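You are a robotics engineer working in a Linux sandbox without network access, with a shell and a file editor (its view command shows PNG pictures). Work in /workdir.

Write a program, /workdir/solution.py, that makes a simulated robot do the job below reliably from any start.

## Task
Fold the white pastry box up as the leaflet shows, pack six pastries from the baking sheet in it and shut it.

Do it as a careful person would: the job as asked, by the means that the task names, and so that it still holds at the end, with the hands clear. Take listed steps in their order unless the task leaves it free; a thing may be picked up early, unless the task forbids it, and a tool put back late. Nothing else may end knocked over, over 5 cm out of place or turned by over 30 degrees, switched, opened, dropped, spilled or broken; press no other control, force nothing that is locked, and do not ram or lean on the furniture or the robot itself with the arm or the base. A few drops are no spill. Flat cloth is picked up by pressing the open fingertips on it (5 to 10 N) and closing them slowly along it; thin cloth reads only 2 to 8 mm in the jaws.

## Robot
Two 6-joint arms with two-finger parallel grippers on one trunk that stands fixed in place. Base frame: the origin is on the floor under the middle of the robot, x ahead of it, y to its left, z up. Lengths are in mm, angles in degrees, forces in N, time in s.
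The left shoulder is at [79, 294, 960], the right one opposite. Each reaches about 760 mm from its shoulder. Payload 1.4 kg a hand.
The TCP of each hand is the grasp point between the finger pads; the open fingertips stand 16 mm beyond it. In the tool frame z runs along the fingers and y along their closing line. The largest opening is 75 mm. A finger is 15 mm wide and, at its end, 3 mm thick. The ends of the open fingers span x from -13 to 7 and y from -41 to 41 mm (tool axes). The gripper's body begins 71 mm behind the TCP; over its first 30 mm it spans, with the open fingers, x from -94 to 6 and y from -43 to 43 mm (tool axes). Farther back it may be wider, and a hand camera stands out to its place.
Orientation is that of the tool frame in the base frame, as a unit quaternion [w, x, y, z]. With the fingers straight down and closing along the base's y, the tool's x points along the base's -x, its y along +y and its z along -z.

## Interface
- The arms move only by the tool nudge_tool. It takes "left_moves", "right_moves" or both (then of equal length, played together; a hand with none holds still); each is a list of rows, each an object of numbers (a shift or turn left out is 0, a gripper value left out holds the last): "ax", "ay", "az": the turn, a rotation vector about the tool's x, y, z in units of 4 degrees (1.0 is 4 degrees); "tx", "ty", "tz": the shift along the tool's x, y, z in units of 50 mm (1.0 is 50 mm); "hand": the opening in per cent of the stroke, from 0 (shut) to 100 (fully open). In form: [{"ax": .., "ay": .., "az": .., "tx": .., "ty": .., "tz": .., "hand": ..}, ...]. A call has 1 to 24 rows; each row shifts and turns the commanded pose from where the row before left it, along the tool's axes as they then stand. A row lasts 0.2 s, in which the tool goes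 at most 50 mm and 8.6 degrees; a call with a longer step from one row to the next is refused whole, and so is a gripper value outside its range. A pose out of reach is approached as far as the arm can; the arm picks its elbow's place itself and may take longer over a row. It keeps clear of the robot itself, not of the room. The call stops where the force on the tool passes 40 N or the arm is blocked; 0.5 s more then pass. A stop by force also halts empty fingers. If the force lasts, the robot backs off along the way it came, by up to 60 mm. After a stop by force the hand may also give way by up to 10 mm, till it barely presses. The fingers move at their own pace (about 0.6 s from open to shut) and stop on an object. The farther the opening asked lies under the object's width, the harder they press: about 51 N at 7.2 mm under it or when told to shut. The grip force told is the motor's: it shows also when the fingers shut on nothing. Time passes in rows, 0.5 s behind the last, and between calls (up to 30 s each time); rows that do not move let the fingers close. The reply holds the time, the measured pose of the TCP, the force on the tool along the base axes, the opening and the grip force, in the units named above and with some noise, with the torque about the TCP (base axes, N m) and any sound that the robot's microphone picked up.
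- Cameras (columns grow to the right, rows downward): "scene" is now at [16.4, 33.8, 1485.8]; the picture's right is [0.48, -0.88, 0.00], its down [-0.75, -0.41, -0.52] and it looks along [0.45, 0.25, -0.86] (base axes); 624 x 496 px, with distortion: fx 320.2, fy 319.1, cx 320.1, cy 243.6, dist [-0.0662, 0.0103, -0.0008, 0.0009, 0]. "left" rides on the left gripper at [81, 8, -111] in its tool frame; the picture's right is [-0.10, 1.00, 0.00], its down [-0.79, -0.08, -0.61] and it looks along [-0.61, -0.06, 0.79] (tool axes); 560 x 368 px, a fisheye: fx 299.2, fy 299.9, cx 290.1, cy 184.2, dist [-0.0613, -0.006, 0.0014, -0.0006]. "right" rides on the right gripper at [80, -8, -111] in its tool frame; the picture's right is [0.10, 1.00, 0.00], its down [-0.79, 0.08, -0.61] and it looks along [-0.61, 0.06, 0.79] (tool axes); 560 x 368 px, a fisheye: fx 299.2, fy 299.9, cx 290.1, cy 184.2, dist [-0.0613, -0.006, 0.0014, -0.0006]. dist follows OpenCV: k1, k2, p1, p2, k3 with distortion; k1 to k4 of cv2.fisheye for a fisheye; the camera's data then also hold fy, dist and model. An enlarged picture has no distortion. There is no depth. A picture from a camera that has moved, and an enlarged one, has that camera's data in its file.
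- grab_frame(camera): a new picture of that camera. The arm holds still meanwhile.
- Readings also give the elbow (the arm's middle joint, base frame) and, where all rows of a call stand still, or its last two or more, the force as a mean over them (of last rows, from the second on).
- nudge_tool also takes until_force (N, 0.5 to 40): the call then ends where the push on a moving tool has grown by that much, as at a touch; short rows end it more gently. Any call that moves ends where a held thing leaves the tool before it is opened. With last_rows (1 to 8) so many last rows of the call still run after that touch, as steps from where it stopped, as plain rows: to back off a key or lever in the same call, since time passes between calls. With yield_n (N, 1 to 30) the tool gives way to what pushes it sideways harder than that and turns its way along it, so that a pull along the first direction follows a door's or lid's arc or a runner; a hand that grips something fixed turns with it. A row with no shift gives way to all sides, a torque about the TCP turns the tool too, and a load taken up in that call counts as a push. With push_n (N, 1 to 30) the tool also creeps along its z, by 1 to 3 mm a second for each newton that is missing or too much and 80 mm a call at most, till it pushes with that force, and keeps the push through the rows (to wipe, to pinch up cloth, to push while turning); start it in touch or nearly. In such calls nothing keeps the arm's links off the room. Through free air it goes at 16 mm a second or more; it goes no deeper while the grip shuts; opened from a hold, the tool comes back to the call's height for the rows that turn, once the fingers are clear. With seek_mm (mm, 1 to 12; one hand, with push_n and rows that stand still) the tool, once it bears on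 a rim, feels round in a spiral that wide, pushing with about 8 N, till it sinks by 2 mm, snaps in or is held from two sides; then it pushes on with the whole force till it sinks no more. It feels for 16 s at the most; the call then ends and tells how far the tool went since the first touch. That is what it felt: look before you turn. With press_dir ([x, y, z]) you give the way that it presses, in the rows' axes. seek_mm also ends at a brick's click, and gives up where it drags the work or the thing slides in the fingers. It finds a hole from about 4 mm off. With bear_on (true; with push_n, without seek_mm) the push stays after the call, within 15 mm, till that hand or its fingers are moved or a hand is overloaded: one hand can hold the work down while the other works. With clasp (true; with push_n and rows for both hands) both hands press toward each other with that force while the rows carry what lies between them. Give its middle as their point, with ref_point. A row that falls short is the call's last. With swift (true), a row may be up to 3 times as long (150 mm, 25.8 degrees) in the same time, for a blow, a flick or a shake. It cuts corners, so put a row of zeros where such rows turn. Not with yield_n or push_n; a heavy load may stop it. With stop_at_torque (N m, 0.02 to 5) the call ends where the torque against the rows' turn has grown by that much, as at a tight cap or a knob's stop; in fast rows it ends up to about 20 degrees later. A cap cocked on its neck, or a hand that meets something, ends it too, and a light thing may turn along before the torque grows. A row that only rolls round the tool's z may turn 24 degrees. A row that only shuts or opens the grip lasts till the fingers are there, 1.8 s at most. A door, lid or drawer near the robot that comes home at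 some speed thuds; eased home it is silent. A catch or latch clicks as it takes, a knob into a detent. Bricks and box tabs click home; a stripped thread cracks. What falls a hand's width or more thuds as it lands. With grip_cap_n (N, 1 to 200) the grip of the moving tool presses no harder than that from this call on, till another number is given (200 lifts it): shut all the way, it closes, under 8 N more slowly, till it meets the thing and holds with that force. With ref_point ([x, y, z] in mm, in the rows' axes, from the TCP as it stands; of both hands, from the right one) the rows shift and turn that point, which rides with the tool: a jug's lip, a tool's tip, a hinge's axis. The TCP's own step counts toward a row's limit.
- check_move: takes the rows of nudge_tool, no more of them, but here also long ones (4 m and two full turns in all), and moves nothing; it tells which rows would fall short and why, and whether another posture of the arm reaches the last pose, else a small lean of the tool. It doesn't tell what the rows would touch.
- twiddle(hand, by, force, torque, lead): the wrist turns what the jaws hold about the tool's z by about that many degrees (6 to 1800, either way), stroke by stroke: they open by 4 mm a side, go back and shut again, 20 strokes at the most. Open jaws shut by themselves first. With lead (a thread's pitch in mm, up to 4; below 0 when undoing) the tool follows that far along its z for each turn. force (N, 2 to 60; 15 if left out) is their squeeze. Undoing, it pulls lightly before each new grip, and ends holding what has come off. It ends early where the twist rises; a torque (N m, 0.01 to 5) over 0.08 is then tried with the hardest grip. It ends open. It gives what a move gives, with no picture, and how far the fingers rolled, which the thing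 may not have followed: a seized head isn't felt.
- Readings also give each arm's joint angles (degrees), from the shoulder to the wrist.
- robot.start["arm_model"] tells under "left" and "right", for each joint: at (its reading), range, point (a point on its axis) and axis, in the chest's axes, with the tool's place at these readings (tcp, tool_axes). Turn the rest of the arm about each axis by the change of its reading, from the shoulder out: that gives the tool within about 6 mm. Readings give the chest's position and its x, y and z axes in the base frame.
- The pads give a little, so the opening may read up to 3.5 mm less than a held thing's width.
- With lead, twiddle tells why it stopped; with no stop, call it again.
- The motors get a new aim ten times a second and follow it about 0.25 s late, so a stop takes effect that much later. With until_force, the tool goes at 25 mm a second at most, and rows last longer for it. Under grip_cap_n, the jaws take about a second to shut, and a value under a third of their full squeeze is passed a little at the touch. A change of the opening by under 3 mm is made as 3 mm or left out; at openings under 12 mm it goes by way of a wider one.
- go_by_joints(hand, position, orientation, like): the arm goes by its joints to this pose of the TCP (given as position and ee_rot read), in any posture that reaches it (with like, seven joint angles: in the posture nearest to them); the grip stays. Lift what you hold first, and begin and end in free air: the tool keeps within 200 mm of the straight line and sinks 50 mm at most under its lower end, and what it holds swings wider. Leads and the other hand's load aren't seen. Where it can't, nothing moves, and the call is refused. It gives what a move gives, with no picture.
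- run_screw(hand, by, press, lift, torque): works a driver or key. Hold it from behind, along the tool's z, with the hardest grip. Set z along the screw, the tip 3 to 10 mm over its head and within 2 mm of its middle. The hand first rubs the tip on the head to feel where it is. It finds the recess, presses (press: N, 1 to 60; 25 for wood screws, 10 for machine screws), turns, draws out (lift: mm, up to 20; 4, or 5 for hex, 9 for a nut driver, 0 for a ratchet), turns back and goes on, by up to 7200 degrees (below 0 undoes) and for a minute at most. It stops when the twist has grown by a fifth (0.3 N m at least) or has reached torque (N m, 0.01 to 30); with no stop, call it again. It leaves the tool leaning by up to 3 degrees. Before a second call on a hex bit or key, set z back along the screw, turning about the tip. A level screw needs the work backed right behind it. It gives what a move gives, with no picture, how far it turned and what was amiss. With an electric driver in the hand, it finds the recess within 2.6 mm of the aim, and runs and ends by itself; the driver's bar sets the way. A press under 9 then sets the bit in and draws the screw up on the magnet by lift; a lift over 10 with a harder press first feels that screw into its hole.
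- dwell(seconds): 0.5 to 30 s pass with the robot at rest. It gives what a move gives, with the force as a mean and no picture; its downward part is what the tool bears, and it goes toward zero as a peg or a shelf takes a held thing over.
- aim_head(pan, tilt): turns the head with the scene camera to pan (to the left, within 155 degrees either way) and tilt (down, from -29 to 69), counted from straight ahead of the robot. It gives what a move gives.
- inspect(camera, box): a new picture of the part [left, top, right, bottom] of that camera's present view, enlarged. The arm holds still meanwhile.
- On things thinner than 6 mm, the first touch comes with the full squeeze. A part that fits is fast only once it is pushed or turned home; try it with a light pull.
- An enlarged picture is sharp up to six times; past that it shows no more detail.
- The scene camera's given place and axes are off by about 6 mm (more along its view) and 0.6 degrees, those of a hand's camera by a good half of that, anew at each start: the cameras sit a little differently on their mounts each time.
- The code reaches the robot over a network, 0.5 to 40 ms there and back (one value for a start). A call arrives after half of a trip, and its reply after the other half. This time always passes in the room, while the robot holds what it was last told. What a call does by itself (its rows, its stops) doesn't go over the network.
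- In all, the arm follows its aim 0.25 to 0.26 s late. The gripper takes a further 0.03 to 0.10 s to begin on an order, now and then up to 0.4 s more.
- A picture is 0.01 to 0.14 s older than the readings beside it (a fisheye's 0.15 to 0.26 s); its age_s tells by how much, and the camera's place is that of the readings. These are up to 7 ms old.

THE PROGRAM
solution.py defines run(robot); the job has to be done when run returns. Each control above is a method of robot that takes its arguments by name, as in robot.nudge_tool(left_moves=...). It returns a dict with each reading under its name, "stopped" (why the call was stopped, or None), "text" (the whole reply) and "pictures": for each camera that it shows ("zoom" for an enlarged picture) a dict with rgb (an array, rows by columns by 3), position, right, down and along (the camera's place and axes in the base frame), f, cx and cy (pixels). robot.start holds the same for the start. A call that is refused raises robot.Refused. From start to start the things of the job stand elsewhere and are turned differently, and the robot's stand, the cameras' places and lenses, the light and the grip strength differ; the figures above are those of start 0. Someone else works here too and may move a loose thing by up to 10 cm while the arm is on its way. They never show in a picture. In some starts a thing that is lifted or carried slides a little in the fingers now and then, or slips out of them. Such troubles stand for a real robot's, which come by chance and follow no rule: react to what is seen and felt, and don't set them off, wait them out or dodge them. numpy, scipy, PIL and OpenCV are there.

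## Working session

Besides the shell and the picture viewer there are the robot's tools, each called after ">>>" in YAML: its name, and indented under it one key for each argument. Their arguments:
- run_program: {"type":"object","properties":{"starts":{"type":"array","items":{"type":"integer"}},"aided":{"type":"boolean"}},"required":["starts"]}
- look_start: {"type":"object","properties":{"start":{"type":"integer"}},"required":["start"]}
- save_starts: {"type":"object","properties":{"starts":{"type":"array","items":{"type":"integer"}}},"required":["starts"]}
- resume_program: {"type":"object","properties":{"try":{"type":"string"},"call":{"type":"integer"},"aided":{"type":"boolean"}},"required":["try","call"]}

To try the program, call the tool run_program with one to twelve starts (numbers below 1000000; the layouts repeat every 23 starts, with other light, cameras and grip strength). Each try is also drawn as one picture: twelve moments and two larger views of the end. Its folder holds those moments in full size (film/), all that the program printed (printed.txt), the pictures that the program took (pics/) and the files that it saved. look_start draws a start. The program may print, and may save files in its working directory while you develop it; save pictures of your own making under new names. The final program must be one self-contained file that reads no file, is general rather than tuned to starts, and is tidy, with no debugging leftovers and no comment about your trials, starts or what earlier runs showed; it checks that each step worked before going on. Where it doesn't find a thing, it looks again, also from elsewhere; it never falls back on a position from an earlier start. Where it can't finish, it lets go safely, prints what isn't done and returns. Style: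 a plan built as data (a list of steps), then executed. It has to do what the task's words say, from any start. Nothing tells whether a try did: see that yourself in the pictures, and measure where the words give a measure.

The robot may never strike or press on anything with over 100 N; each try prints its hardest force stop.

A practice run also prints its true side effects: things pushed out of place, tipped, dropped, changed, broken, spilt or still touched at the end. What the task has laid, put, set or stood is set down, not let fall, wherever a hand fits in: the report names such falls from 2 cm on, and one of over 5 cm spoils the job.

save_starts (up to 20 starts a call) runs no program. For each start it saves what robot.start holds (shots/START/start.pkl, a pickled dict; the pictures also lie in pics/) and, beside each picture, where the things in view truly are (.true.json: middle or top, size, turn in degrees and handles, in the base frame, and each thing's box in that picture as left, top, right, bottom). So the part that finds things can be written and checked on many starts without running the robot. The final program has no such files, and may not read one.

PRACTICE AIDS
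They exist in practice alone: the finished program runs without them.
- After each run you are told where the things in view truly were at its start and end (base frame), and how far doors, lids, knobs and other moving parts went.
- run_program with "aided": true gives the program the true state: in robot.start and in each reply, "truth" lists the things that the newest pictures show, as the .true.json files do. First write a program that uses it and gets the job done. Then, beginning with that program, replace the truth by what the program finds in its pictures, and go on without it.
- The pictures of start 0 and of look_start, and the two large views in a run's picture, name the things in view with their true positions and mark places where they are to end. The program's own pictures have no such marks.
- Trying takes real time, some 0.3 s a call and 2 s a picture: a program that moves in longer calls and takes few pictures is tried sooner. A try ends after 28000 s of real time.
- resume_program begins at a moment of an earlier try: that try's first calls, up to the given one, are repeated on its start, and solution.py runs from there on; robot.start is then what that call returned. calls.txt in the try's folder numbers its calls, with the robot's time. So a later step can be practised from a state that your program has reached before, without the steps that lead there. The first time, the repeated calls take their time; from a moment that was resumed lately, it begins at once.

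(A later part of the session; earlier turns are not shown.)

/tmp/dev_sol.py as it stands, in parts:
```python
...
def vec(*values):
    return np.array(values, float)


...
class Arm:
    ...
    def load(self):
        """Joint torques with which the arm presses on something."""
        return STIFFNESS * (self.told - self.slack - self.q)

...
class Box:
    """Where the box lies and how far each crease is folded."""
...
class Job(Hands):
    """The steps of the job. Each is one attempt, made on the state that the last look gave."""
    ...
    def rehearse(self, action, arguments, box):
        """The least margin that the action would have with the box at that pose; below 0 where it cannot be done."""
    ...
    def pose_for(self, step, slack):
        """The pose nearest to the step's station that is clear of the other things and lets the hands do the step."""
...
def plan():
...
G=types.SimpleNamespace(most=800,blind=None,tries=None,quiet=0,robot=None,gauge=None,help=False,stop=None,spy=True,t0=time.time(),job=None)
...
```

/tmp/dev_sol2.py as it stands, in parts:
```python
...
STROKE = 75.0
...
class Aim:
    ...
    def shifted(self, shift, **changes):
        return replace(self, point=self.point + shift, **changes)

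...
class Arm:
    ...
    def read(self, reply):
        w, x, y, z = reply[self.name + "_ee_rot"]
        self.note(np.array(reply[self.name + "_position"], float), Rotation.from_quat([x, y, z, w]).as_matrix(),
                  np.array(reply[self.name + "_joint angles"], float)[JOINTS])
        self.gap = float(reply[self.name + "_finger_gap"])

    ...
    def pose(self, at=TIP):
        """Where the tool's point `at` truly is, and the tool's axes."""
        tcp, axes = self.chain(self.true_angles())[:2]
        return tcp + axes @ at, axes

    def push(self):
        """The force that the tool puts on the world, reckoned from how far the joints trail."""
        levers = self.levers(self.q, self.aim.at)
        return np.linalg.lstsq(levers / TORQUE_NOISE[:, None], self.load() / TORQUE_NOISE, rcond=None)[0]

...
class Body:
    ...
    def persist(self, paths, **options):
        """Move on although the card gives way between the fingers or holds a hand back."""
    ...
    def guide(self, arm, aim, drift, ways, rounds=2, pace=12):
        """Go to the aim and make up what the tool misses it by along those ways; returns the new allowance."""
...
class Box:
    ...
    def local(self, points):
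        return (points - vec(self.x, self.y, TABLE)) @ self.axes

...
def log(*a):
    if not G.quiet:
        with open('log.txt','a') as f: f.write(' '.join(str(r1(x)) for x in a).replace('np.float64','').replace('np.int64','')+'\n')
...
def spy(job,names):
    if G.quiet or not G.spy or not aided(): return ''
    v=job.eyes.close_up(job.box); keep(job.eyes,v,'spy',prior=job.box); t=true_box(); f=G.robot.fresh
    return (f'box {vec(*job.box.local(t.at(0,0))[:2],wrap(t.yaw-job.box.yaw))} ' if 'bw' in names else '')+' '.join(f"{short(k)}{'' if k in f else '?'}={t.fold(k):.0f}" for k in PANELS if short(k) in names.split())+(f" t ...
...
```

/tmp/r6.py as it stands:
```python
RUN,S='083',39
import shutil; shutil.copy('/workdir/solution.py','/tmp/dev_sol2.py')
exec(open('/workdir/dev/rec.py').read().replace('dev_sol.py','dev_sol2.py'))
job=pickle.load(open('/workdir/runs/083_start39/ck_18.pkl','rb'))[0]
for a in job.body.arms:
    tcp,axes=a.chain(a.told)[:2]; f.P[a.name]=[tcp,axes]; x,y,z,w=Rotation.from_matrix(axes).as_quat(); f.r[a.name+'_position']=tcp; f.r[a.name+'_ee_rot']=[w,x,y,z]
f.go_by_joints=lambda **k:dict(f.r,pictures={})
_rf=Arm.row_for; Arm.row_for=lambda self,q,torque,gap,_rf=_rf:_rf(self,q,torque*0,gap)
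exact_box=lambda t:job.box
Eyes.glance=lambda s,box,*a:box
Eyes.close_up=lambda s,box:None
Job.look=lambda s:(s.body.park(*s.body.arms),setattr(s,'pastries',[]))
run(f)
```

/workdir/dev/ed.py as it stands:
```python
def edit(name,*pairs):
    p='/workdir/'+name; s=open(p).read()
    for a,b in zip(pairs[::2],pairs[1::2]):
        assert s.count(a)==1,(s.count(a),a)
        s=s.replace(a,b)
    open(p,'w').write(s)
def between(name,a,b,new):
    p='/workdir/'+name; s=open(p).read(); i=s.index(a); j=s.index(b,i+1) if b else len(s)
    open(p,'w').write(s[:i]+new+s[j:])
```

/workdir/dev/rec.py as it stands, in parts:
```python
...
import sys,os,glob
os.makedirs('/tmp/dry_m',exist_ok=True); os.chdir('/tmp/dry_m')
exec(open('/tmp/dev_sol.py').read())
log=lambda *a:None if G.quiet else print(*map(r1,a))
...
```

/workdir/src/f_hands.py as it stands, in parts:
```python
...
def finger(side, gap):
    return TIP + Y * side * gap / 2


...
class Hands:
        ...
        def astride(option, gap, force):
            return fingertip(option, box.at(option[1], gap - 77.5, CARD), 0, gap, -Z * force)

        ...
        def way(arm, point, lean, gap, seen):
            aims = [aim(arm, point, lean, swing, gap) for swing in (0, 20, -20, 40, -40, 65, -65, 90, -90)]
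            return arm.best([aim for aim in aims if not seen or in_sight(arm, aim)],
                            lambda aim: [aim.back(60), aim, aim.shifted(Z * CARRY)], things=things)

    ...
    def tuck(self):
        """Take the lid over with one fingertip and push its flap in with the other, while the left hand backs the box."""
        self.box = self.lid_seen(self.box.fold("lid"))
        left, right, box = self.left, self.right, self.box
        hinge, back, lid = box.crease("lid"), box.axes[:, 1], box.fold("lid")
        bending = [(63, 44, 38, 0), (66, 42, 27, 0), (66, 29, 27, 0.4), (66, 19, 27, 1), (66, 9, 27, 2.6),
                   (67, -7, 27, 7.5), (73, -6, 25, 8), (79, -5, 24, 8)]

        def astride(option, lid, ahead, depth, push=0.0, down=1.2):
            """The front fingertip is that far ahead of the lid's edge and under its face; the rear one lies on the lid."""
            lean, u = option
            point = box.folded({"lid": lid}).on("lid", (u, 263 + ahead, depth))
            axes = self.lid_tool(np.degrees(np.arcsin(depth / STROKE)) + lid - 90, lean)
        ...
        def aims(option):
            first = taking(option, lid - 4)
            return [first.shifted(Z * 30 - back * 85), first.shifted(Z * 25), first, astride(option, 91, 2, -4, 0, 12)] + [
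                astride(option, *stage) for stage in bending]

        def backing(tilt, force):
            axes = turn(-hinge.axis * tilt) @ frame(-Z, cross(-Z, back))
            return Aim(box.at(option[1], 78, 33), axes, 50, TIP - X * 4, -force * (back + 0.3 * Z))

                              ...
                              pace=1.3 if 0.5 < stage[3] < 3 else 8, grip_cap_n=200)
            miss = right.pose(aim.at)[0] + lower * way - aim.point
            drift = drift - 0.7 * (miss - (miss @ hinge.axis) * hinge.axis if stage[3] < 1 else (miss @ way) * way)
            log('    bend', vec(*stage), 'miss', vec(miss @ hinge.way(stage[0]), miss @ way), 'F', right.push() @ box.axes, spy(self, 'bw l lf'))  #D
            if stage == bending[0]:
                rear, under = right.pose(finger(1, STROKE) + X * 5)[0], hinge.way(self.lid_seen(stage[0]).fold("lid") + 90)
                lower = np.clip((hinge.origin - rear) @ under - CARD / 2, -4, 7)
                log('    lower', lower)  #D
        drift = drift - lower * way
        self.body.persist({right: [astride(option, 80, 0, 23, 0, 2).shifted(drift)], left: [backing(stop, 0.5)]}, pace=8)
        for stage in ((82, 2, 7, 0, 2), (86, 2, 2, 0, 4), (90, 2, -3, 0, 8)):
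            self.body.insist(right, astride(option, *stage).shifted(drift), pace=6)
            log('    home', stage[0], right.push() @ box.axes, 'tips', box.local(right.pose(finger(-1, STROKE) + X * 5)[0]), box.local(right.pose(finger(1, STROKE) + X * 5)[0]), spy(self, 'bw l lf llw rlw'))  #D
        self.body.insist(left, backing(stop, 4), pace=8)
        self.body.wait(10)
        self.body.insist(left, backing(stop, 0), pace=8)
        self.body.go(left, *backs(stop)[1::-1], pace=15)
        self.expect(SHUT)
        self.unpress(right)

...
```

```bash
cd /workdir; cat > /tmp/e3.py <<'E'
exec(open('/workdir/dev/ed.py').read())
edit('src/f_hands.py',
'''        drift = drift - lower * way
        self.body.persist({right: [astride(option, 80, 0, 23, 0, 2).shifted(drift)], left: [backing(stop, 0.5)]}, pace=8)
        for stage in ((82, 2, 7, 0, 2), (86, 2, 2, 0, 4), (90, 2, -3, 0, 8)):
''','''        drift, off_flap = drift - lower * way, astride(option, 80, 8, 22.5, 0, 1.5)
        self.body.persist({right: [off_flap.shifted(drift)], left: [backing(stop, 0.5)]}, pace=6)
        log('    off', right.push() @ box.axes, 'tips', box.local(right.pose(finger(-1, STROKE) + X * 5)[0]), spy(self, 'bw l lf'))  #D
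        drift = self.body.guide(right, off_flap, drift, np.array([hinge.way(80)]), 3, 6)
        log('    off', right.push() @ box.axes, 'tips', box.local(right.pose(finger(-1, STROKE) + X * 5)[0]), spy(self, 'bw l lf'))  #D
        for stage in ((82, 8, 7, 0, 2), (86, 7, -1, 0, 4), (90, 6, -6, 0, 8)):
''',
'''astride(option, 91, 2, -4, 0, 12)] + [''','''astride(option, 91, 6, -6, 0, 12)] + [''')
E
python3 /tmp/e3.py; dev/mk39 "step.shifts=((0,0,0),); step.tries=1; step.text.startswith('press') and (job.press_lid(),job.body.park(*job.body.arms),log(spy(job,'bw l lf')))"; OMP_NUM_THREADS=1 python3 /tmp/r6.py 2>&1 | cut -c1-170 | tail -11
```

```text
built
    off [0. 0. 0.] tips [-51.5 -74.8  41.2] 
    home 82 [0. 0. 0.] tips [-51.4 -75.4  51.9] [-51.9  -0.5  47.4] 
    home 86 [0. 0. 0.] tips [-52.1 -75.   48.4] [-52.6  -0.3  41. ] 
    home 90 [0. 0. 0.] tips [-56.1 -74.9  35.9] [-57.   -0.2  29. ] 
== 19 press the lid home (call 721)
    pressed [-5.   0.8 -6.6] [0. 0. 0.] 

ALL DONE
all done
== 99 end (call 730)
end 98s real 2s
```

>>> resume_program:
  try: "083_start39"
  call: 674
  aided: true

```text
start 39: the program ran to its end; ended at 1449 s after 87 calls; force stops 0; side effects: none; picture: runs/086_start39/film.png
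truly, at the start (base frame, mm): white pastry box middle [399.0, 241.0, 741.0], turned -72.0 degrees; pastry middle [248.0, -170.0, 753.0], turned 80.0 degrees; white pastry box inside top [401.0, 241.0, 743.0], turned -72.0 degrees; pastry middle [357.0, -154.0, 753.0], turned 29.0 degrees; pastry middle [295.0, -107.0, 753.0], turned -93.0 degrees; pastry middle [311.0, -216.0, 753.0], turned -62.0 degrees; pastry middle [404.0, -92.0, 753.0], turned -86.0 degrees; pastry middle [342.0, -45.0, 753.0], turned 7.0 degrees; white pastry box right front ear middle [340.0, 93.0, 741.0], turned to -0.0 degrees (shut 90.0, open 0.0); baking sheet middle [326.0, -131.0, 744.0], turned 53.0 degrees; white pastry box wall top middle [281.0, 204.0, 741.0], turned to -0.0 degrees (shut 90.0, open 0.0); white pastry box front wall middle [305.0, 211.0, 741.0], turned to -0.0 degrees (shut 90.0, open 0.0); white pastry box inner wall middle [258.0, 196.0, 741.0], turned to 0.0 degrees (shut 90.0, open 0.0); white pastry box right side middle [436.0, 123.0, 741.0], turned to 0.0 degrees (shut 90.0, open 0.0); leaflet middle [628.0, -152.0, 873.0], turned -83.0 degrees; white pastry box right back ear middle [529.0, 153.0, 741.0], turned to 0.0 degrees (shut 90.0, open 0.0)
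truly, at the end (base frame, mm): white pastry box middle [417.0, 225.0, 741.0], turned 27.0 degrees; pastry middle [451.0, 277.0, 752.0], turned 147.0 degrees; white pastry box inside top [416.0, 226.0, 743.0], turned 27.0 degrees; pastry middle [401.0, 257.0, 752.0], turned -69.0 degrees; pastry middle [348.0, 229.0, 752.0], turned -39.0 degrees; pastry middle [480.0, 227.0, 752.0], turned 65.0 degrees; pastry middle [427.0, 202.0, 752.0], turned 108.0 degrees; pastry middle [374.0, 176.0, 752.0], turned -72.0 degrees; white pastry box back wall middle [382.0, 294.0, 763.0], turned to 88.0 degrees (shut 90.0, open 0.0); white pastry box right back ear middle [453.0, 325.0, 763.0], turned to 89.4 degrees (shut 90.0, open 0.0); white pastry box left back ear middle [315.0, 256.0, 763.0], turned to 90.4 degrees (shut 90.0, open 0.0); white pastry box lid middle [414.0, 231.0, 781.0], turned to 94.6 degrees (shut 90.0, open 0.0); white pastry box right lid wing middle [501.0, 272.0, 765.0], turned to 92.0 degrees (shut 90.0, open 0.0); white pastry box right side middle [508.0, 270.0, 763.0], turned to 89.5 degrees (shut 90.0, open 0.0); white pastry box left lid wing middle [328.0, 185.0, 765.0], turned to 90.3 degrees (shut 90.0, open 0.0); white pastry box left side middle [326.0, 179.0, 763.0], turned to 89.6 degrees (shut 90.0, open 0.0)
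truly, parts that move: white pastry box right front ear turns from 90 (shut) to 0 (open) degrees: -0 at the start, -0 to -0 on the way, -0 at the end; white pastry box wall top turns from 90 (shut) to 0 (open) degrees: -0 at the start, -0 to 85.4 on the way, 84.4 at the end; white pastry box front wall turns from 90 (shut) to 0 (open) degrees: -0 at the start, -0 to 89.5 on the way, 89.3 at the end; white pastry box inner wall turns from 90 (shut) to 0 (open) degrees: 0 at the start, 0 to 95.2 on the way, 94.6 at the end; white pastry box right side turns from 90 (shut) to 0 (open) degrees: 0 at the start, 0 to 89.5 on the way, 89.5 at the end; white pastry box right back ear turns from 90 (shut) to 0 (open) degrees: 0 at the start, 0 to 90 on the way, 89.4 at the end; white pastry box lid flap turns from 90 (shut) to 0 (open) degrees: 59.6 at the start, 59.6 to 106.3 on the way, 85.1 at the end; white pastry box lid turns from 90 (shut) to 0 (open) degrees: 0.2 at the start, 0.2 to 94.6 on the way, 94.6 at the end
all done
```

```bash
cd /workdir; dev/mk final; cut -c1-200 $(ls -d runs/*_start39 | tail -1)/log.txt | tail -n +14
```

```text
built
    over [-0.8 -0.1 -0.1] box [ 0.6 -0.2 -0.1] bw?=44 l=59 lf=65
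    first [ 0.  -0.2  0. ] [-1.8  0.3 -0. ] box [ 0.4 -0.3 -0.4] bw?=44 l=59 lf=65
    touch [-0.6  0.8  0.8] box [ 0.4 -0.3 -0.4] bw?=44 l=59 lf=64
    handed box [-0.3 -0.1 -0. ] bw?=44 l=62 lf=60
ASTRAY left False [-0.8 -0.3  0.2  0.3 -0.4 -1. ]
    bend [63. 44. 38.  0.] miss [0.8 2.5] F [-0.1 -0.7 -0.6] box [-0.7 -2.9  0.5] bw=91 l=64 lf=60
  glance (116, 151) [ 0.5 -2.1  0.8 90.5 63.4] true [ 0.8 -3.   0.6 90.6 63.8]
    lower -1.0
    bend [66. 42. 27.  0.] miss [4.8 2.1] F [-0.2 -0.2 -0.5] box [-0.5 -3.   0.7] bw=91 l=68 lf=60
    bend [66.  29.  27.   0.4] miss [1.  0.1] F [-0.2  0.3 -1. ] box [-0.6 -3.   0.6] bw=90 l=68 lf=60
    bend [66. 19. 27.  1.] miss [-1.3 -0.9] F [ 0.7  0.8 -1.4] box [-0.5 -3.   0.7] bw=90 l=67 lf=60
    bend [66.   9.  27.   2.6] miss [ 1.  -0.3] F [ 0.9  2.4 -2.3] box [-0.5 -3.   0.7] bw=89 l=70 lf=70
    bend [67.  -7.  27.   7.5] miss [ 0.3 -0.3] F [ 0.9  6.6 -3.7] box [-0.5 -3.   0.7] bw=85 l=76 lf=106
    bend [73. -6. 25.  8.] miss [ 0.1 -1.3] F [ 0.6  7.2 -3.4] box [-0.5 -3.   0.7] bw=86 l=80 lf=106
    bend [79. -5. 24.  8.] miss [-0.5 -2.6] F [ 2.   8.  -3.7] box [-0.1 -2.1  0.7] bw=86 l=84 lf=106
    off [-0.3 -0.9 -1.6] tips [-48.9 -69.5  49.3] box [-0.1 -2.1  0.7] bw=89 l=82 lf=98
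    off [-1.1 -1.7 -0.7] tips [-49.5 -74.4  48.8] box [-1.  -4.9  0.7] bw=88 l=83 lf=93
    home 82 [ 0.7 -1.3 -2.2] tips [-51.  -75.7  62.3] [-51.5  -0.7  59.8] box [-1.4 -6.1  1.8] bw=86 l=85 rlw?=93 llw=90 lf=90
    home 86 [-0.8 -1.7 -2.1] tips [-51.4 -76.9  51.9] [-52.2  -2.1  46.1] box [-1.4 -6.1  1.8] bw=89 l=94 rlw?=93 llw=90 lf=86
    home 90 [ 0.1 -2.4 -6.7] tips [-51.5 -74.3  51.3] [-52.3   0.5  45.6] box [-1.4 -6.1  1.8] bw=89 l=94 rlw?=93 llw=90 lf=86
[749 1394s] q257/297 [399.  230.9  27.6] rbe=79 bw=87 l=94 llw=79 lf=62 | err [-0.   0.3  0.2] rbe-11 rlw+5 llw-11 WRONG l=94 rlw=92 llw=90 bw=88 rbe=89 lbe=91 rs=90 ls=90
== 19 press the lid home (call 749)
    pressed [-1.4  0.5  0.3] [  0.8  -0.3 -12.1] box [-0.1 -0.  -0.3] bw?=88 l=95 lf=85
box [-0.1 -0.2 -0.2] bw=88 l=95 lf?=85
ALL DONE
== 99 end (call 761)
end 1449s real 354s
```

```bash
cd /workdir; cat > /tmp/e4.py <<'E'
exec(open('/workdir/dev/ed.py').read())
edit('src/f_hands.py','astride(option, 80, 8, 22.5, 0, 1.5)','astride(option, 80, 9.5, 22.5, 0, 1.5)',
'((82, 8, 7, 0, 2), (86, 7, -1, 0, 4), (90, 6, -6, 0, 8))','((82, 9, 7, 0, 2), (86, 7, -1, 0, 4), (90, 6, -6, 0, 8))',
'''"""Take the lid over with one fingertip and push its flap in with the other, while the left hand backs the box."""''',
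'''"""Take the lid over with one fingertip and push its flap in with the other, while the left hand backs the box.

        That fingertip has to be off the flap before it rises, or its friction takes the lid up with it.
        """''')
E
python3 /tmp/e4.py; dev/mk 'G.help=False; G.most=1500; G.spy=False'; cp solution.py /tmp/dev_sol.py; dev/mk final; python3 dev/lint.py; cp solution.py old/final3.py; cp -r src old/src8
cat > /tmp/r7.py <<'E'
import sys,pickle,time,os
os.makedirs('/tmp/dry_m',exist_ok=True); os.chdir('/tmp/dry_m')
exec(open('/tmp/dev_sol.py').read())
log=lambda *a:None if G.quiet else print(*map(r1,a))
for d in sys.argv[1:]:
    job=pickle.load(open(f'/workdir/runs/{d}/ck_18.pkl','rb'))[0]; job.body.clicks=0
    for k,v in vars(Job(job.body,job.eyes)).items(): job.__dict__.setdefault(k,v)
    print(d,vec(job.box.x,job.box.y,job.box.yaw)); pose=job.pose_for(plan()[18],15); print('  slide',job.rehearse(Job.carry_toward,(pose,),job.box) if pose is not job.box else '')
    job.box=replace(pose); job.pose_for(plan()[18],30)
    print('  stand',job.rehearse(Job.stand_back_wall,(),Box(425,240,27,{**job.box.folds,'back wall':14,'lid':0})))
E
export OMP_NUM_THREADS=1; timeout 50 python3 /tmp/r7.py 081_start28 081_start31 083_start39 > /tmp/o1 2>&1 & timeout 50 python3 /tmp/r7.py 081_start33 081_start35 > /tmp/o2 2>&1; wait; cat /tmp/o1 /tmp/o2; grep -c "#D\|log(" solution.py
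```

```text
built
built
unused arg travel rest 569
unused arg play rows 574
unused arg wait seconds 577
unused arg grips arm 580
unused arg grips least 580
unused arg grips most 580
unused arg pastry_near arm 1488
unused arg hidden_pastry known 1491
default never set blank_edges step 660
default never set half_planes count 672
default never set face_points step 692
default never set drag_toward force 1656
default never set lever force 1695
default never set tip_up push 1789
dev 882     red, green, blue = np.moveaxis(np.log(cv2.GaussianBlur(view.rgb.astype(np.float32), (0, 0), 0.7) + 8), -1, 0)
2367 lines
081_start28 [427.1 237.5  26.3]
  pose [427.1 237.5  26.3] here margin 11.5 of 1
  slide 
  pose [427.1 237.5  26.3] here margin 11.5 of 1
  stand 12.0
081_start31 [369.8 169.4  15. ]
  pose [425. 240.  27.]  margin 8.5 of 1
  slide 12.0
  pose [425. 240.  27.] here margin 11.5 of 1
  stand 12.0
083_start39 [398.1 234.9  25.9]
  pose [410. 240.  19.]  margin 8.5 of 7
  slide 12.0
  pose [410. 240.  19.] here margin 11.5 of 2
  stand 12.0
081_start33 [341.5 213.6  15.1]
  pose [425. 255.  27.]  margin 7.1 of 1
  slide 12.0
  pose [425. 255.  27.] here margin 10.1 of 1
  stand 12.0
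081_start35 [368.1 166.7  14.9]
  pose [425. 240.  27.]  margin 8.5 of 1
  slide 12.0
  pose [425. 240.  27.] here margin 11.5 of 1
  stand 12.0
1
```

>>> run_program:
  starts: [47,49,50,62]

```text
start 47: the program ran to its end; ended at 1329 s after 691 calls; force stops 0; side effects: none; picture: runs/087_start47/film.png
truly, at the start (base frame, mm): white pastry box middle [489.0, 294.0, 741.0], turned -13.0 degrees; pastry middle [357.0, -210.0, 753.0], turned 128.0 degrees; white pastry box inside top [490.0, 296.0, 743.0], turned -13.0 degrees; pastry middle [360.0, -132.0, 753.0], turned -116.0 degrees; pastry middle [441.0, -57.0, 753.0], turned -66.0 degrees; pastry middle [363.0, -54.0, 753.0], turned 152.0 degrees; pastry middle [438.0, -135.0, 753.0], turned 122.0 degrees; pastry middle [435.0, -213.0, 753.0], turned -139.0 degrees; white pastry box left front ear middle [347.0, 224.0, 741.0], turned to -0.0 degrees (shut 90.0, open 0.0); white pastry box inner wall middle [456.0, 150.0, 741.0], turned to 0.0 degrees (shut 90.0, open 0.0); white pastry box wall top middle [462.0, 174.0, 741.0], turned to -0.0 degrees (shut 90.0, open 0.0); white pastry box front wall middle [467.0, 198.0, 741.0], turned to -0.0 degrees (shut 90.0, open 0.0); white pastry box left side middle [369.0, 322.0, 741.0], turned to 0.0 degrees (shut 90.0, open 0.0); baking sheet middle [399.0, -134.0, 744.0], turned -92.0 degrees; white pastry box right front ear middle [587.0, 169.0, 741.0], turned to -0.0 degrees (shut 90.0, open 0.0); white pastry box left back ear middle [391.0, 417.0, 741.0], turned to 0.0 degrees (shut 90.0, open 0.0)
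truly, at the end (base frame, mm): white pastry box middle [431.0, 231.0, 741.0], turned 28.0 degrees; white pastry box inside top [430.0, 233.0, 743.0], turned 28.0 degrees; pastry middle [488.0, 240.0, 752.0], turned 164.0 degrees; pastry middle [445.0, 209.0, 752.0], turned 139.0 degrees; pastry middle [392.0, 183.0, 752.0], turned -122.0 degrees; white pastry box back wall middle [395.0, 300.0, 763.0], turned to 87.2 degrees (shut 90.0, open 0.0); white pastry box lid middle [428.0, 238.0, 781.0], turned to 95.4 degrees (shut 90.0, open 0.0); white pastry box right lid wing middle [514.0, 281.0, 765.0], turned to 91.7 degrees (shut 90.0, open 0.0); white pastry box left lid wing middle [344.0, 191.0, 765.0], turned to 92.3 degrees (shut 90.0, open 0.0); white pastry box right side middle [521.0, 279.0, 763.0], turned to 89.7 degrees (shut 90.0, open 0.0); white pastry box left side middle [341.0, 184.0, 763.0], turned to 89.7 degrees (shut 90.0, open 0.0); white pastry box wall top middle [466.0, 166.0, 785.0], turned to 84.9 degrees (shut 90.0, open 0.0); white pastry box lid flap middle [462.0, 174.0, 761.0], turned to 84.1 degrees (shut 90.0, open 0.0); white pastry box inner wall middle [464.0, 170.0, 764.0], turned to 94.1 degrees (shut 90.0, open 0.0); white pastry box front wall middle [467.0, 164.0, 763.0], turned to 89.3 degrees (shut 90.0, open 0.0)
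truly, parts that move: white pastry box left front ear turns from 90 (shut) to 0 (open) degrees: -0 at the start, -33.2 to 150.8 on the way, 89.5 at the end; white pastry box inner wall turns from 90 (shut) to 0 (open) degrees: 0 at the start, 0 to 111.5 on the way, 94.1 at the end; white pastry box wall top turns from 90 (shut) to 0 (open) degrees: -0 at the start, -0 to 98.3 on the way, 84.9 at the end; white pastry box front wall turns from 90 (shut) to 0 (open) degrees: -0 at the start, -3.2 to 90.7 on the way, 89.3 at the end; white pastry box left side turns from 90 (shut) to 0 (open) degrees: 0 at the start, 0 to 149.4 on the way, 89.7 at the end; white pastry box right front ear turns from 90 (shut) to 0 (open) degrees: -0 at the start, -36.6 to 147.6 on the way, 89.5 at the end; white pastry box left back ear turns from 90 (shut) to 0 (open) degrees: 0 at the start, -33.9 to 152.1 on the way, 89.3 at the end; white pastry box left lid wing turns from 90 (shut) to 0 (open) degrees: 0 at the start, 0 to 158.9 on the way, 92.3 at the end
prise a side up: a move was stopped in row 7 (left hand): the held thing left the tool; the commanded pose is now the measured one
The box is folded, packed and shut.

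start 49: the program ran to its end; ended at 1338 s after 684 calls; force stops 0; side effects: none; picture: runs/087_start49/film.png
truly, at the start (base frame, mm): white pastry box middle [463.0, 219.0, 741.0], turned 22.0 degrees; pastry middle [366.0, -154.0, 753.0], turned 177.0 degrees; white pastry box inside top [463.0, 220.0, 743.0], turned 22.0 degrees; pastry middle [468.0, -196.0, 753.0], turned 147.0 degrees; pastry middle [396.0, -226.0, 753.0], turned -91.0 degrees; pastry middle [498.0, -267.0, 753.0], turned -114.0 degrees; pastry middle [426.0, -298.0, 753.0], turned 153.0 degrees; pastry middle [438.0, -124.0, 753.0], turned -41.0 degrees; white pastry box left front ear middle [388.0, 79.0, 741.0], turned to -0.0 degrees (shut 90.0, open 0.0); white pastry box left side middle [350.0, 172.0, 741.0], turned to 0.0 degrees (shut 90.0, open 0.0); baking sheet middle [432.0, -211.0, 744.0], turned -67.0 degrees; white pastry box left back ear middle [313.0, 262.0, 741.0], turned to 0.0 degrees (shut 90.0, open 0.0); white pastry box front wall middle [501.0, 128.0, 741.0], turned to -0.0 degrees (shut 90.0, open 0.0); white pastry box wall top middle [511.0, 105.0, 741.0], turned to -0.0 degrees (shut 90.0, open 0.0); white pastry box inner wall middle [520.0, 82.0, 741.0], turned to 0.0 degrees (shut 90.0, open 0.0); white pastry box back wall middle [426.0, 309.0, 741.0], turned to -0.0 degrees (shut 90.0, open 0.0)
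truly, at the end (base frame, mm): white pastry box middle [428.0, 227.0, 741.0], turned 28.0 degrees; pastry middle [463.0, 271.0, 752.0], turned 96.0 degrees; white pastry box inside top [427.0, 228.0, 743.0], turned 28.0 degrees; pastry middle [415.0, 263.0, 752.0], turned -157.0 degrees; pastry middle [361.0, 233.0, 752.0], turned -114.0 degrees; pastry middle [496.0, 227.0, 752.0], turned 0.0 degrees; pastry middle [439.0, 203.0, 752.0], turned -14.0 degrees; pastry middle [391.0, 178.0, 752.0], turned -175.0 degrees; white pastry box back wall middle [392.0, 296.0, 763.0], turned to 87.2 degrees (shut 90.0, open 0.0); white pastry box lid middle [425.0, 233.0, 781.0], turned to 95.4 degrees (shut 90.0, open 0.0); white pastry box right lid wing middle [511.0, 276.0, 765.0], turned to 91.6 degrees (shut 90.0, open 0.0); white pastry box right side middle [518.0, 274.0, 763.0], turned to 89.7 degrees (shut 90.0, open 0.0); white pastry box left lid wing middle [340.0, 186.0, 765.0], turned to 90.9 degrees (shut 90.0, open 0.0); white pastry box left side middle [338.0, 180.0, 763.0], turned to 89.7 degrees (shut 90.0, open 0.0); baking sheet middle [432.0, -211.0, 744.0], turned -67.0 degrees; red t-shirt middle [660.0, 608.0, 778.0], its own corners (two of the hem, then the upper outer ends) [[661.0, 534.0, 741.0], [647.0, 607.0, 741.0], [754.0, 661.0, 741.0], [576.0, 558.0, 741.0]], the middle of its top edge [670.0, 687.0, 747.0], 19% lying open
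truly, parts that move: white pastry box left front ear turns from 90 (shut) to 0 (open) degrees: -0 at the start, -30.2 to 149.3 on the way, 89.5 at the end; white pastry box left side turns from 90 (shut) to 0 (open) degrees: 0 at the start, 0 to 148.7 on the way, 89.7 at the end; white pastry box left back ear turns from 90 (shut) to 0 (open) degrees: 0 at the start, -30.8 to 150.9 on the way, 89.4 at the end; white pastry box front wall turns from 90 (shut) to 0 (open) degrees: -0 at the start, -1.7 to 90.8 on the way, 89.3 at the end; white pastry box wall top turns from 90 (shut) to 0 (open) degrees: -0 at the start, -0.1 to 98.2 on the way, 83.6 at the end; white pastry box inner wall turns from 90 (shut) to 0 (open) degrees: 0 at the start, 0 to 110 on the way, 95.4 at the end; white pastry box back wall turns from 90 (shut) to 0 (open) degrees: -0 at the start, -1 to 90.6 on the way, 87.2 at the end; white pastry box lid flap turns from 90 (shut) to 0 (open) degrees: 0 at the start, 0 to 103.7 on the way, 84.1 at the end
The box is folded, packed and shut.

start 50: the program ran to its end; ended at 1262 s after 672 calls; force stops 1, the hardest at 40 N; side effects: none; picture: runs/087_start50/film.png
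truly, at the start (base frame, mm): white pastry box middle [400.0, 278.0, 741.0], turned -105.0 degrees; pastry middle [364.0, -101.0, 753.0], turned 64.0 degrees; white pastry box inside top [402.0, 277.0, 743.0], turned -105.0 degrees; pastry middle [535.0, -67.0, 753.0], turned -102.0 degrees; pastry middle [487.0, -5.0, 753.0], turned -8.0 degrees; pastry middle [412.0, -163.0, 753.0], turned -78.0 degrees; pastry middle [474.0, -115.0, 753.0], turned 14.0 degrees; pastry middle [426.0, -53.0, 753.0], turned -108.0 degrees; white pastry box right side middle [368.0, 159.0, 741.0], turned to 0.0 degrees (shut 90.0, open 0.0); white pastry box right front ear middle [271.0, 185.0, 741.0], turned to -0.0 degrees (shut 90.0, open 0.0); white pastry box right back ear middle [463.0, 134.0, 741.0], turned to 0.0 degrees (shut 90.0, open 0.0); white pastry box front wall middle [305.0, 303.0, 741.0], turned to -0.0 degrees (shut 90.0, open 0.0); white pastry box wall top middle [281.0, 310.0, 741.0], turned to -0.0 degrees (shut 90.0, open 0.0); white pastry box back wall middle [495.0, 253.0, 741.0], turned to -0.0 degrees (shut 90.0, open 0.0); white pastry box inner wall middle [257.0, 316.0, 741.0], turned to 0.0 degrees (shut 90.0, open 0.0); white pastry box right lid wing middle [558.0, 118.0, 741.0], turned to 0.0 degrees (shut 90.0, open 0.0)
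truly, at the end (base frame, mm): white pastry box middle [434.0, 224.0, 741.0], turned 28.0 degrees; white pastry box inside top [433.0, 225.0, 743.0], turned 28.0 degrees; pastry middle [436.0, 204.0, 752.0], turned 63.0 degrees; pastry middle [396.0, 174.0, 752.0], turned -68.0 degrees; white pastry box back wall middle [397.0, 292.0, 763.0], turned to 87.2 degrees (shut 90.0, open 0.0); white pastry box lid middle [431.0, 230.0, 781.0], turned to 95.4 degrees (shut 90.0, open 0.0); white pastry box right lid wing middle [517.0, 274.0, 765.0], turned to 91.5 degrees (shut 90.0, open 0.0); white pastry box right side middle [524.0, 272.0, 763.0], turned to 89.7 degrees (shut 90.0, open 0.0); white pastry box left lid wing middle [347.0, 182.0, 765.0], turned to 91.7 degrees (shut 90.0, open 0.0); white pastry box left side middle [345.0, 175.0, 763.0], turned to 89.7 degrees (shut 90.0, open 0.0); white pastry box wall top middle [469.0, 159.0, 785.0], turned to 82.6 degrees (shut 90.0, open 0.0); white pastry box lid flap middle [465.0, 166.0, 761.0], turned to 84.2 degrees (shut 90.0, open 0.0); white pastry box inner wall middle [467.0, 162.0, 764.0], turned to 96.4 degrees (shut 90.0, open 0.0); white pastry box front wall middle [471.0, 156.0, 763.0], turned to 89.4 degrees (shut 90.0, open 0.0)
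truly, parts that move: white pastry box right side turns from 90 (shut) to 0 (open) degrees: 0 at the start, 0 to 148.2 on the way, 89.7 at the end; white pastry box right front ear turns from 90 (shut) to 0 (open) degrees: -0 at the start, -27.9 to 149.9 on the way, 89.5 at the end; white pastry box right back ear turns from 90 (shut) to 0 (open) degrees: 0 at the start, -28.5 to 150 on the way, 89.3 at the end; white pastry box front wall turns from 90 (shut) to 0 (open) degrees: -0 at the start, -2.6 to 90.7 on the way, 89.4 at the end; white pastry box wall top turns from 90 (shut) to 0 (open) degrees: -0 at the start, -0.1 to 97.9 on the way, 82.6 at the end; white pastry box back wall turns from 90 (shut) to 0 (open) degrees: -0 at the start, -1 to 90.6 on the way, 87.2 at the end; white pastry box inner wall turns from 90 (shut) to 0 (open) degrees: 0 at the start, 0 to 110.6 on the way, 96.4 at the end; white pastry box right lid wing turns from 90 (shut) to 0 (open) degrees: 0 at the start, 0 to 156.6 on the way, 91.5 at the end
prise the left side up: a move was stopped in row 8 (left hand): the force on the tool passed its limit at 40 N (the readings are from after the stop); the commanded pose is now the measured one
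The box is folded, packed and shut.

start 62: the program ran to its end; ended at 1365 s after 716 calls; force stops 0; side effects: bake roll broken; bake roll broken; picture: runs/087_start62/film.png
truly, at the start (base frame, mm): white pastry box middle [399.0, 241.0, 741.0], turned -72.0 degrees; pastry middle [248.0, -170.0, 753.0], turned 80.0 degrees; white pastry box inside top [401.0, 241.0, 743.0], turned -72.0 degrees; pastry middle [357.0, -154.0, 753.0], turned 29.0 degrees; pastry middle [295.0, -107.0, 753.0], turned -93.0 degrees; pastry middle [311.0, -216.0, 753.0], turned -62.0 degrees; pastry middle [404.0, -92.0, 753.0], turned -86.0 degrees; pastry middle [342.0, -45.0, 753.0], turned 7.0 degrees; white pastry box right front ear middle [340.0, 93.0, 741.0], turned to -0.0 degrees (shut 90.0, open 0.0); baking sheet middle [326.0, -131.0, 744.0], turned 53.0 degrees; white pastry box inner wall middle [258.0, 196.0, 741.0], turned to 0.0 degrees (shut 90.0, open 0.0); white pastry box wall top middle [281.0, 204.0, 741.0], turned to -0.0 degrees (shut 90.0, open 0.0); white pastry box front wall middle [305.0, 211.0, 741.0], turned to -0.0 degrees (shut 90.0, open 0.0); white pastry box right side middle [436.0, 123.0, 741.0], turned to 0.0 degrees (shut 90.0, open 0.0); leaflet middle [628.0, -152.0, 873.0], turned -83.0 degrees; white pastry box left front ear middle [266.0, 328.0, 741.0], turned to -0.0 degrees (shut 90.0, open 0.0)
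truly, at the end (base frame, mm): white pastry box middle [432.0, 221.0, 741.0], turned 19.0 degrees; pastry middle [468.0, 271.0, 752.0], turned 69.0 degrees; white pastry box inside top [431.0, 223.0, 743.0], turned 19.0 degrees; pastry middle [418.0, 254.0, 752.0], turned -76.0 degrees; pastry middle [364.0, 233.0, 752.0], turned -48.0 degrees; pastry middle [494.0, 216.0, 752.0], turned 77.0 degrees; pastry middle [441.0, 192.0, 752.0], turned 102.0 degrees; pastry middle [380.0, 177.0, 752.0], turned -79.0 degrees; white pastry box back wall middle [406.0, 294.0, 763.0], turned to 89.7 degrees (shut 90.0, open 0.0); white pastry box left back ear middle [335.0, 265.0, 763.0], turned to 90.6 degrees (shut 90.0, open 0.0); white pastry box lid middle [430.0, 226.0, 781.0], turned to 92.9 degrees (shut 90.0, open 0.0); white pastry box left lid wing middle [339.0, 193.0, 765.0], turned to 91.0 degrees (shut 90.0, open 0.0); white pastry box left side middle [335.0, 188.0, 763.0], turned to 89.5 degrees (shut 90.0, open 0.0); white pastry box right lid wing middle [522.0, 256.0, 765.0], turned to 91.8 degrees (shut 90.0, open 0.0); white pastry box right side middle [528.0, 255.0, 763.0], turned to 89.4 degrees (shut 90.0, open 0.0); red t-shirt middle [611.0, 708.0, 778.0], its own corners (two of the hem, then the upper outer ends) [[611.0, 634.0, 741.0], [597.0, 707.0, 741.0], [704.0, 761.0, 741.0], [526.0, 658.0, 741.0]], the middle of its top edge [620.0, 787.0, 747.0], 19% lying open
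truly, parts that move: white pastry box right front ear turns from 90 (shut) to 0 (open) degrees: -0 at the start, -32.6 to 150.5 on the way, 89.5 at the end; white pastry box inner wall turns from 90 (shut) to 0 (open) degrees: 0 at the start, -1.4 to 111.2 on the way, 94.7 at the end; white pastry box wall top turns from 90 (shut) to 0 (open) degrees: -0 at the start, -1.9 to 98.5 on the way, 84.3 at the end; white pastry box front wall turns from 90 (shut) to 0 (open) degrees: -0 at the start, -1.3 to 90.8 on the way, 89.3 at the end; white pastry box right side turns from 90 (shut) to 0 (open) degrees: 0 at the start, 0 to 149.2 on the way, 89.4 at the end; white pastry box left front ear turns from 90 (shut) to 0 (open) degrees: -0 at the start, -34.3 to 150.6 on the way, 89.5 at the end; white pastry box left side turns from 90 (shut) to 0 (open) degrees: 0 at the start, 0 to 149.8 on the way, 89.5 at the end; white pastry box left back ear turns from 90 (shut) to 0 (open) degrees: 0 at the start, -34.9 to 151.6 on the way, 90.6 at the end
fold the front wall up: a move was stopped in row 20 (left hand): the arm was blocked; the commanded pose is now the measured one
The box is folded, packed and shut.
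```

```bash
cd /workdir; cmp solution.py old/final3.py; ls runs/087_start62/film
```

```text
00_0s.png
01_77s.png
02_159s.png
03_269s.png
04_438s.png
05_561s.png
06_733s.png
07_883s.png
08_1031s.png
09_1126s.png
10_1250s.png
11_1365s.png
```

View /workdir/runs/087_start62/film.png

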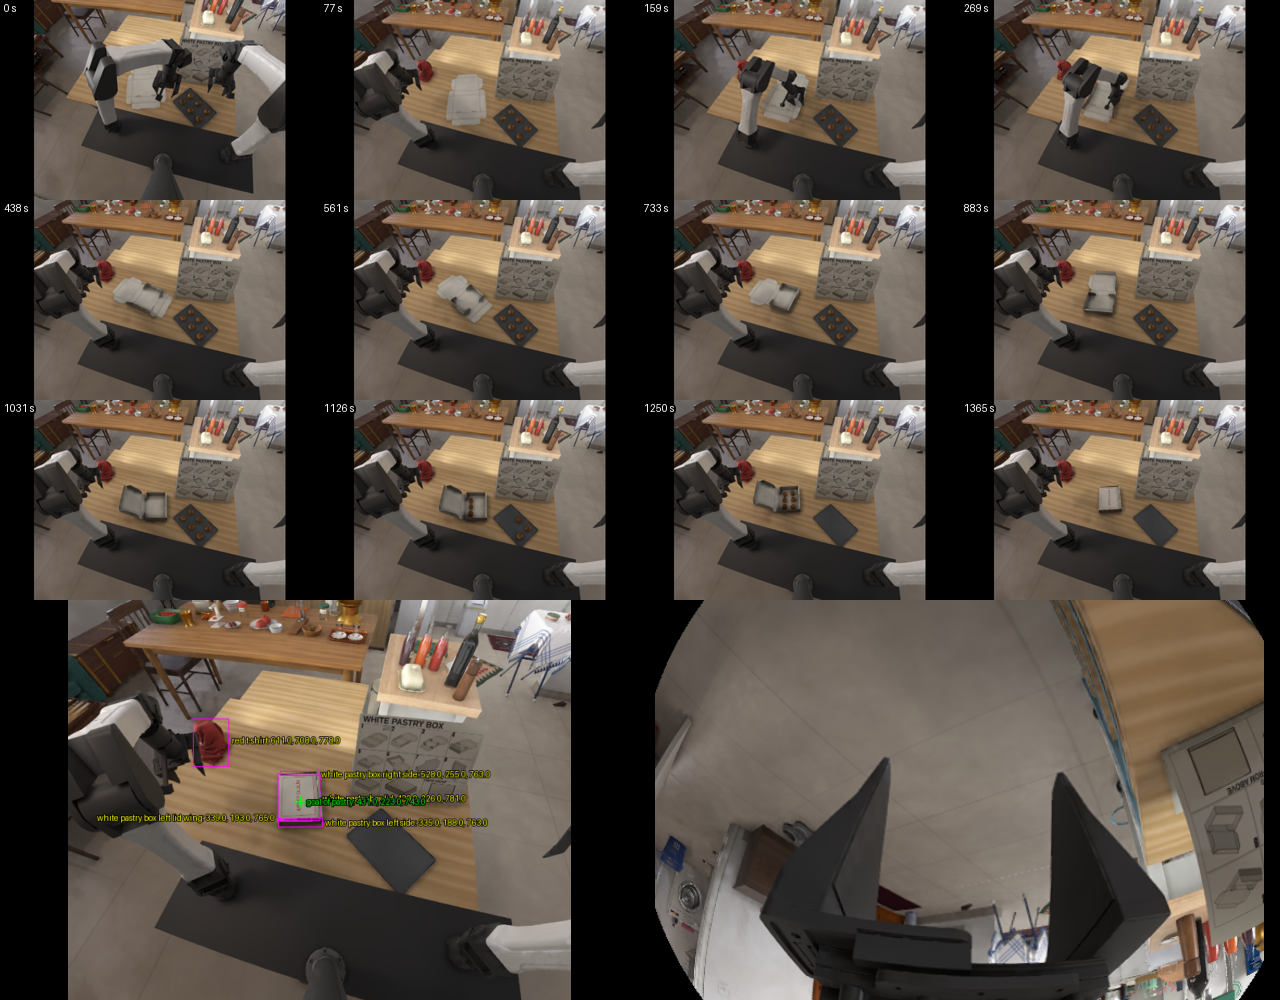

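```bash
cd /workdir; cmp solution.py old/final3.py && echo "solution.py is the version of run 087"; python3 -c "import ast;ast.parse(open('solution.py').read());print('parses')"; ls -d runs/087_*; for s in 47 49 50 62; do echo "== $s"; ls runs/087_start$s | head -20; tail -n 8 runs/087_start$s/printed.txt; done
```

```text
solution.py is the version of run 087
parses
runs/087_start47
runs/087_start49
runs/087_start50
runs/087_start62
== 47
calls.txt
film
film.png
pics
printed.txt
solution.py
prise a side up: a move was stopped in row 7 (left hand): the held thing left the tool; the commanded pose is now the measured one
The box is folded, packed and shut.
== 49
calls.txt
film
film.png
pics
printed.txt
solution.py
The box is folded, packed and shut.
== 50
calls.txt
film
film.png
pics
printed.txt
solution.py
prise the left side up: a move was stopped in row 8 (left hand): the force on the tool passed its limit at 40 N (the readings are from after the stop); the commanded pose is now the measured one
The box is folded, packed and shut.
== 62
calls.txt
film
film.png
pics
printed.txt
solution.py
fold the front wall up: a move was stopped in row 20 (left hand): the arm was blocked; the commanded pose is now the measured one
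The box is folded, packed and shut.
```

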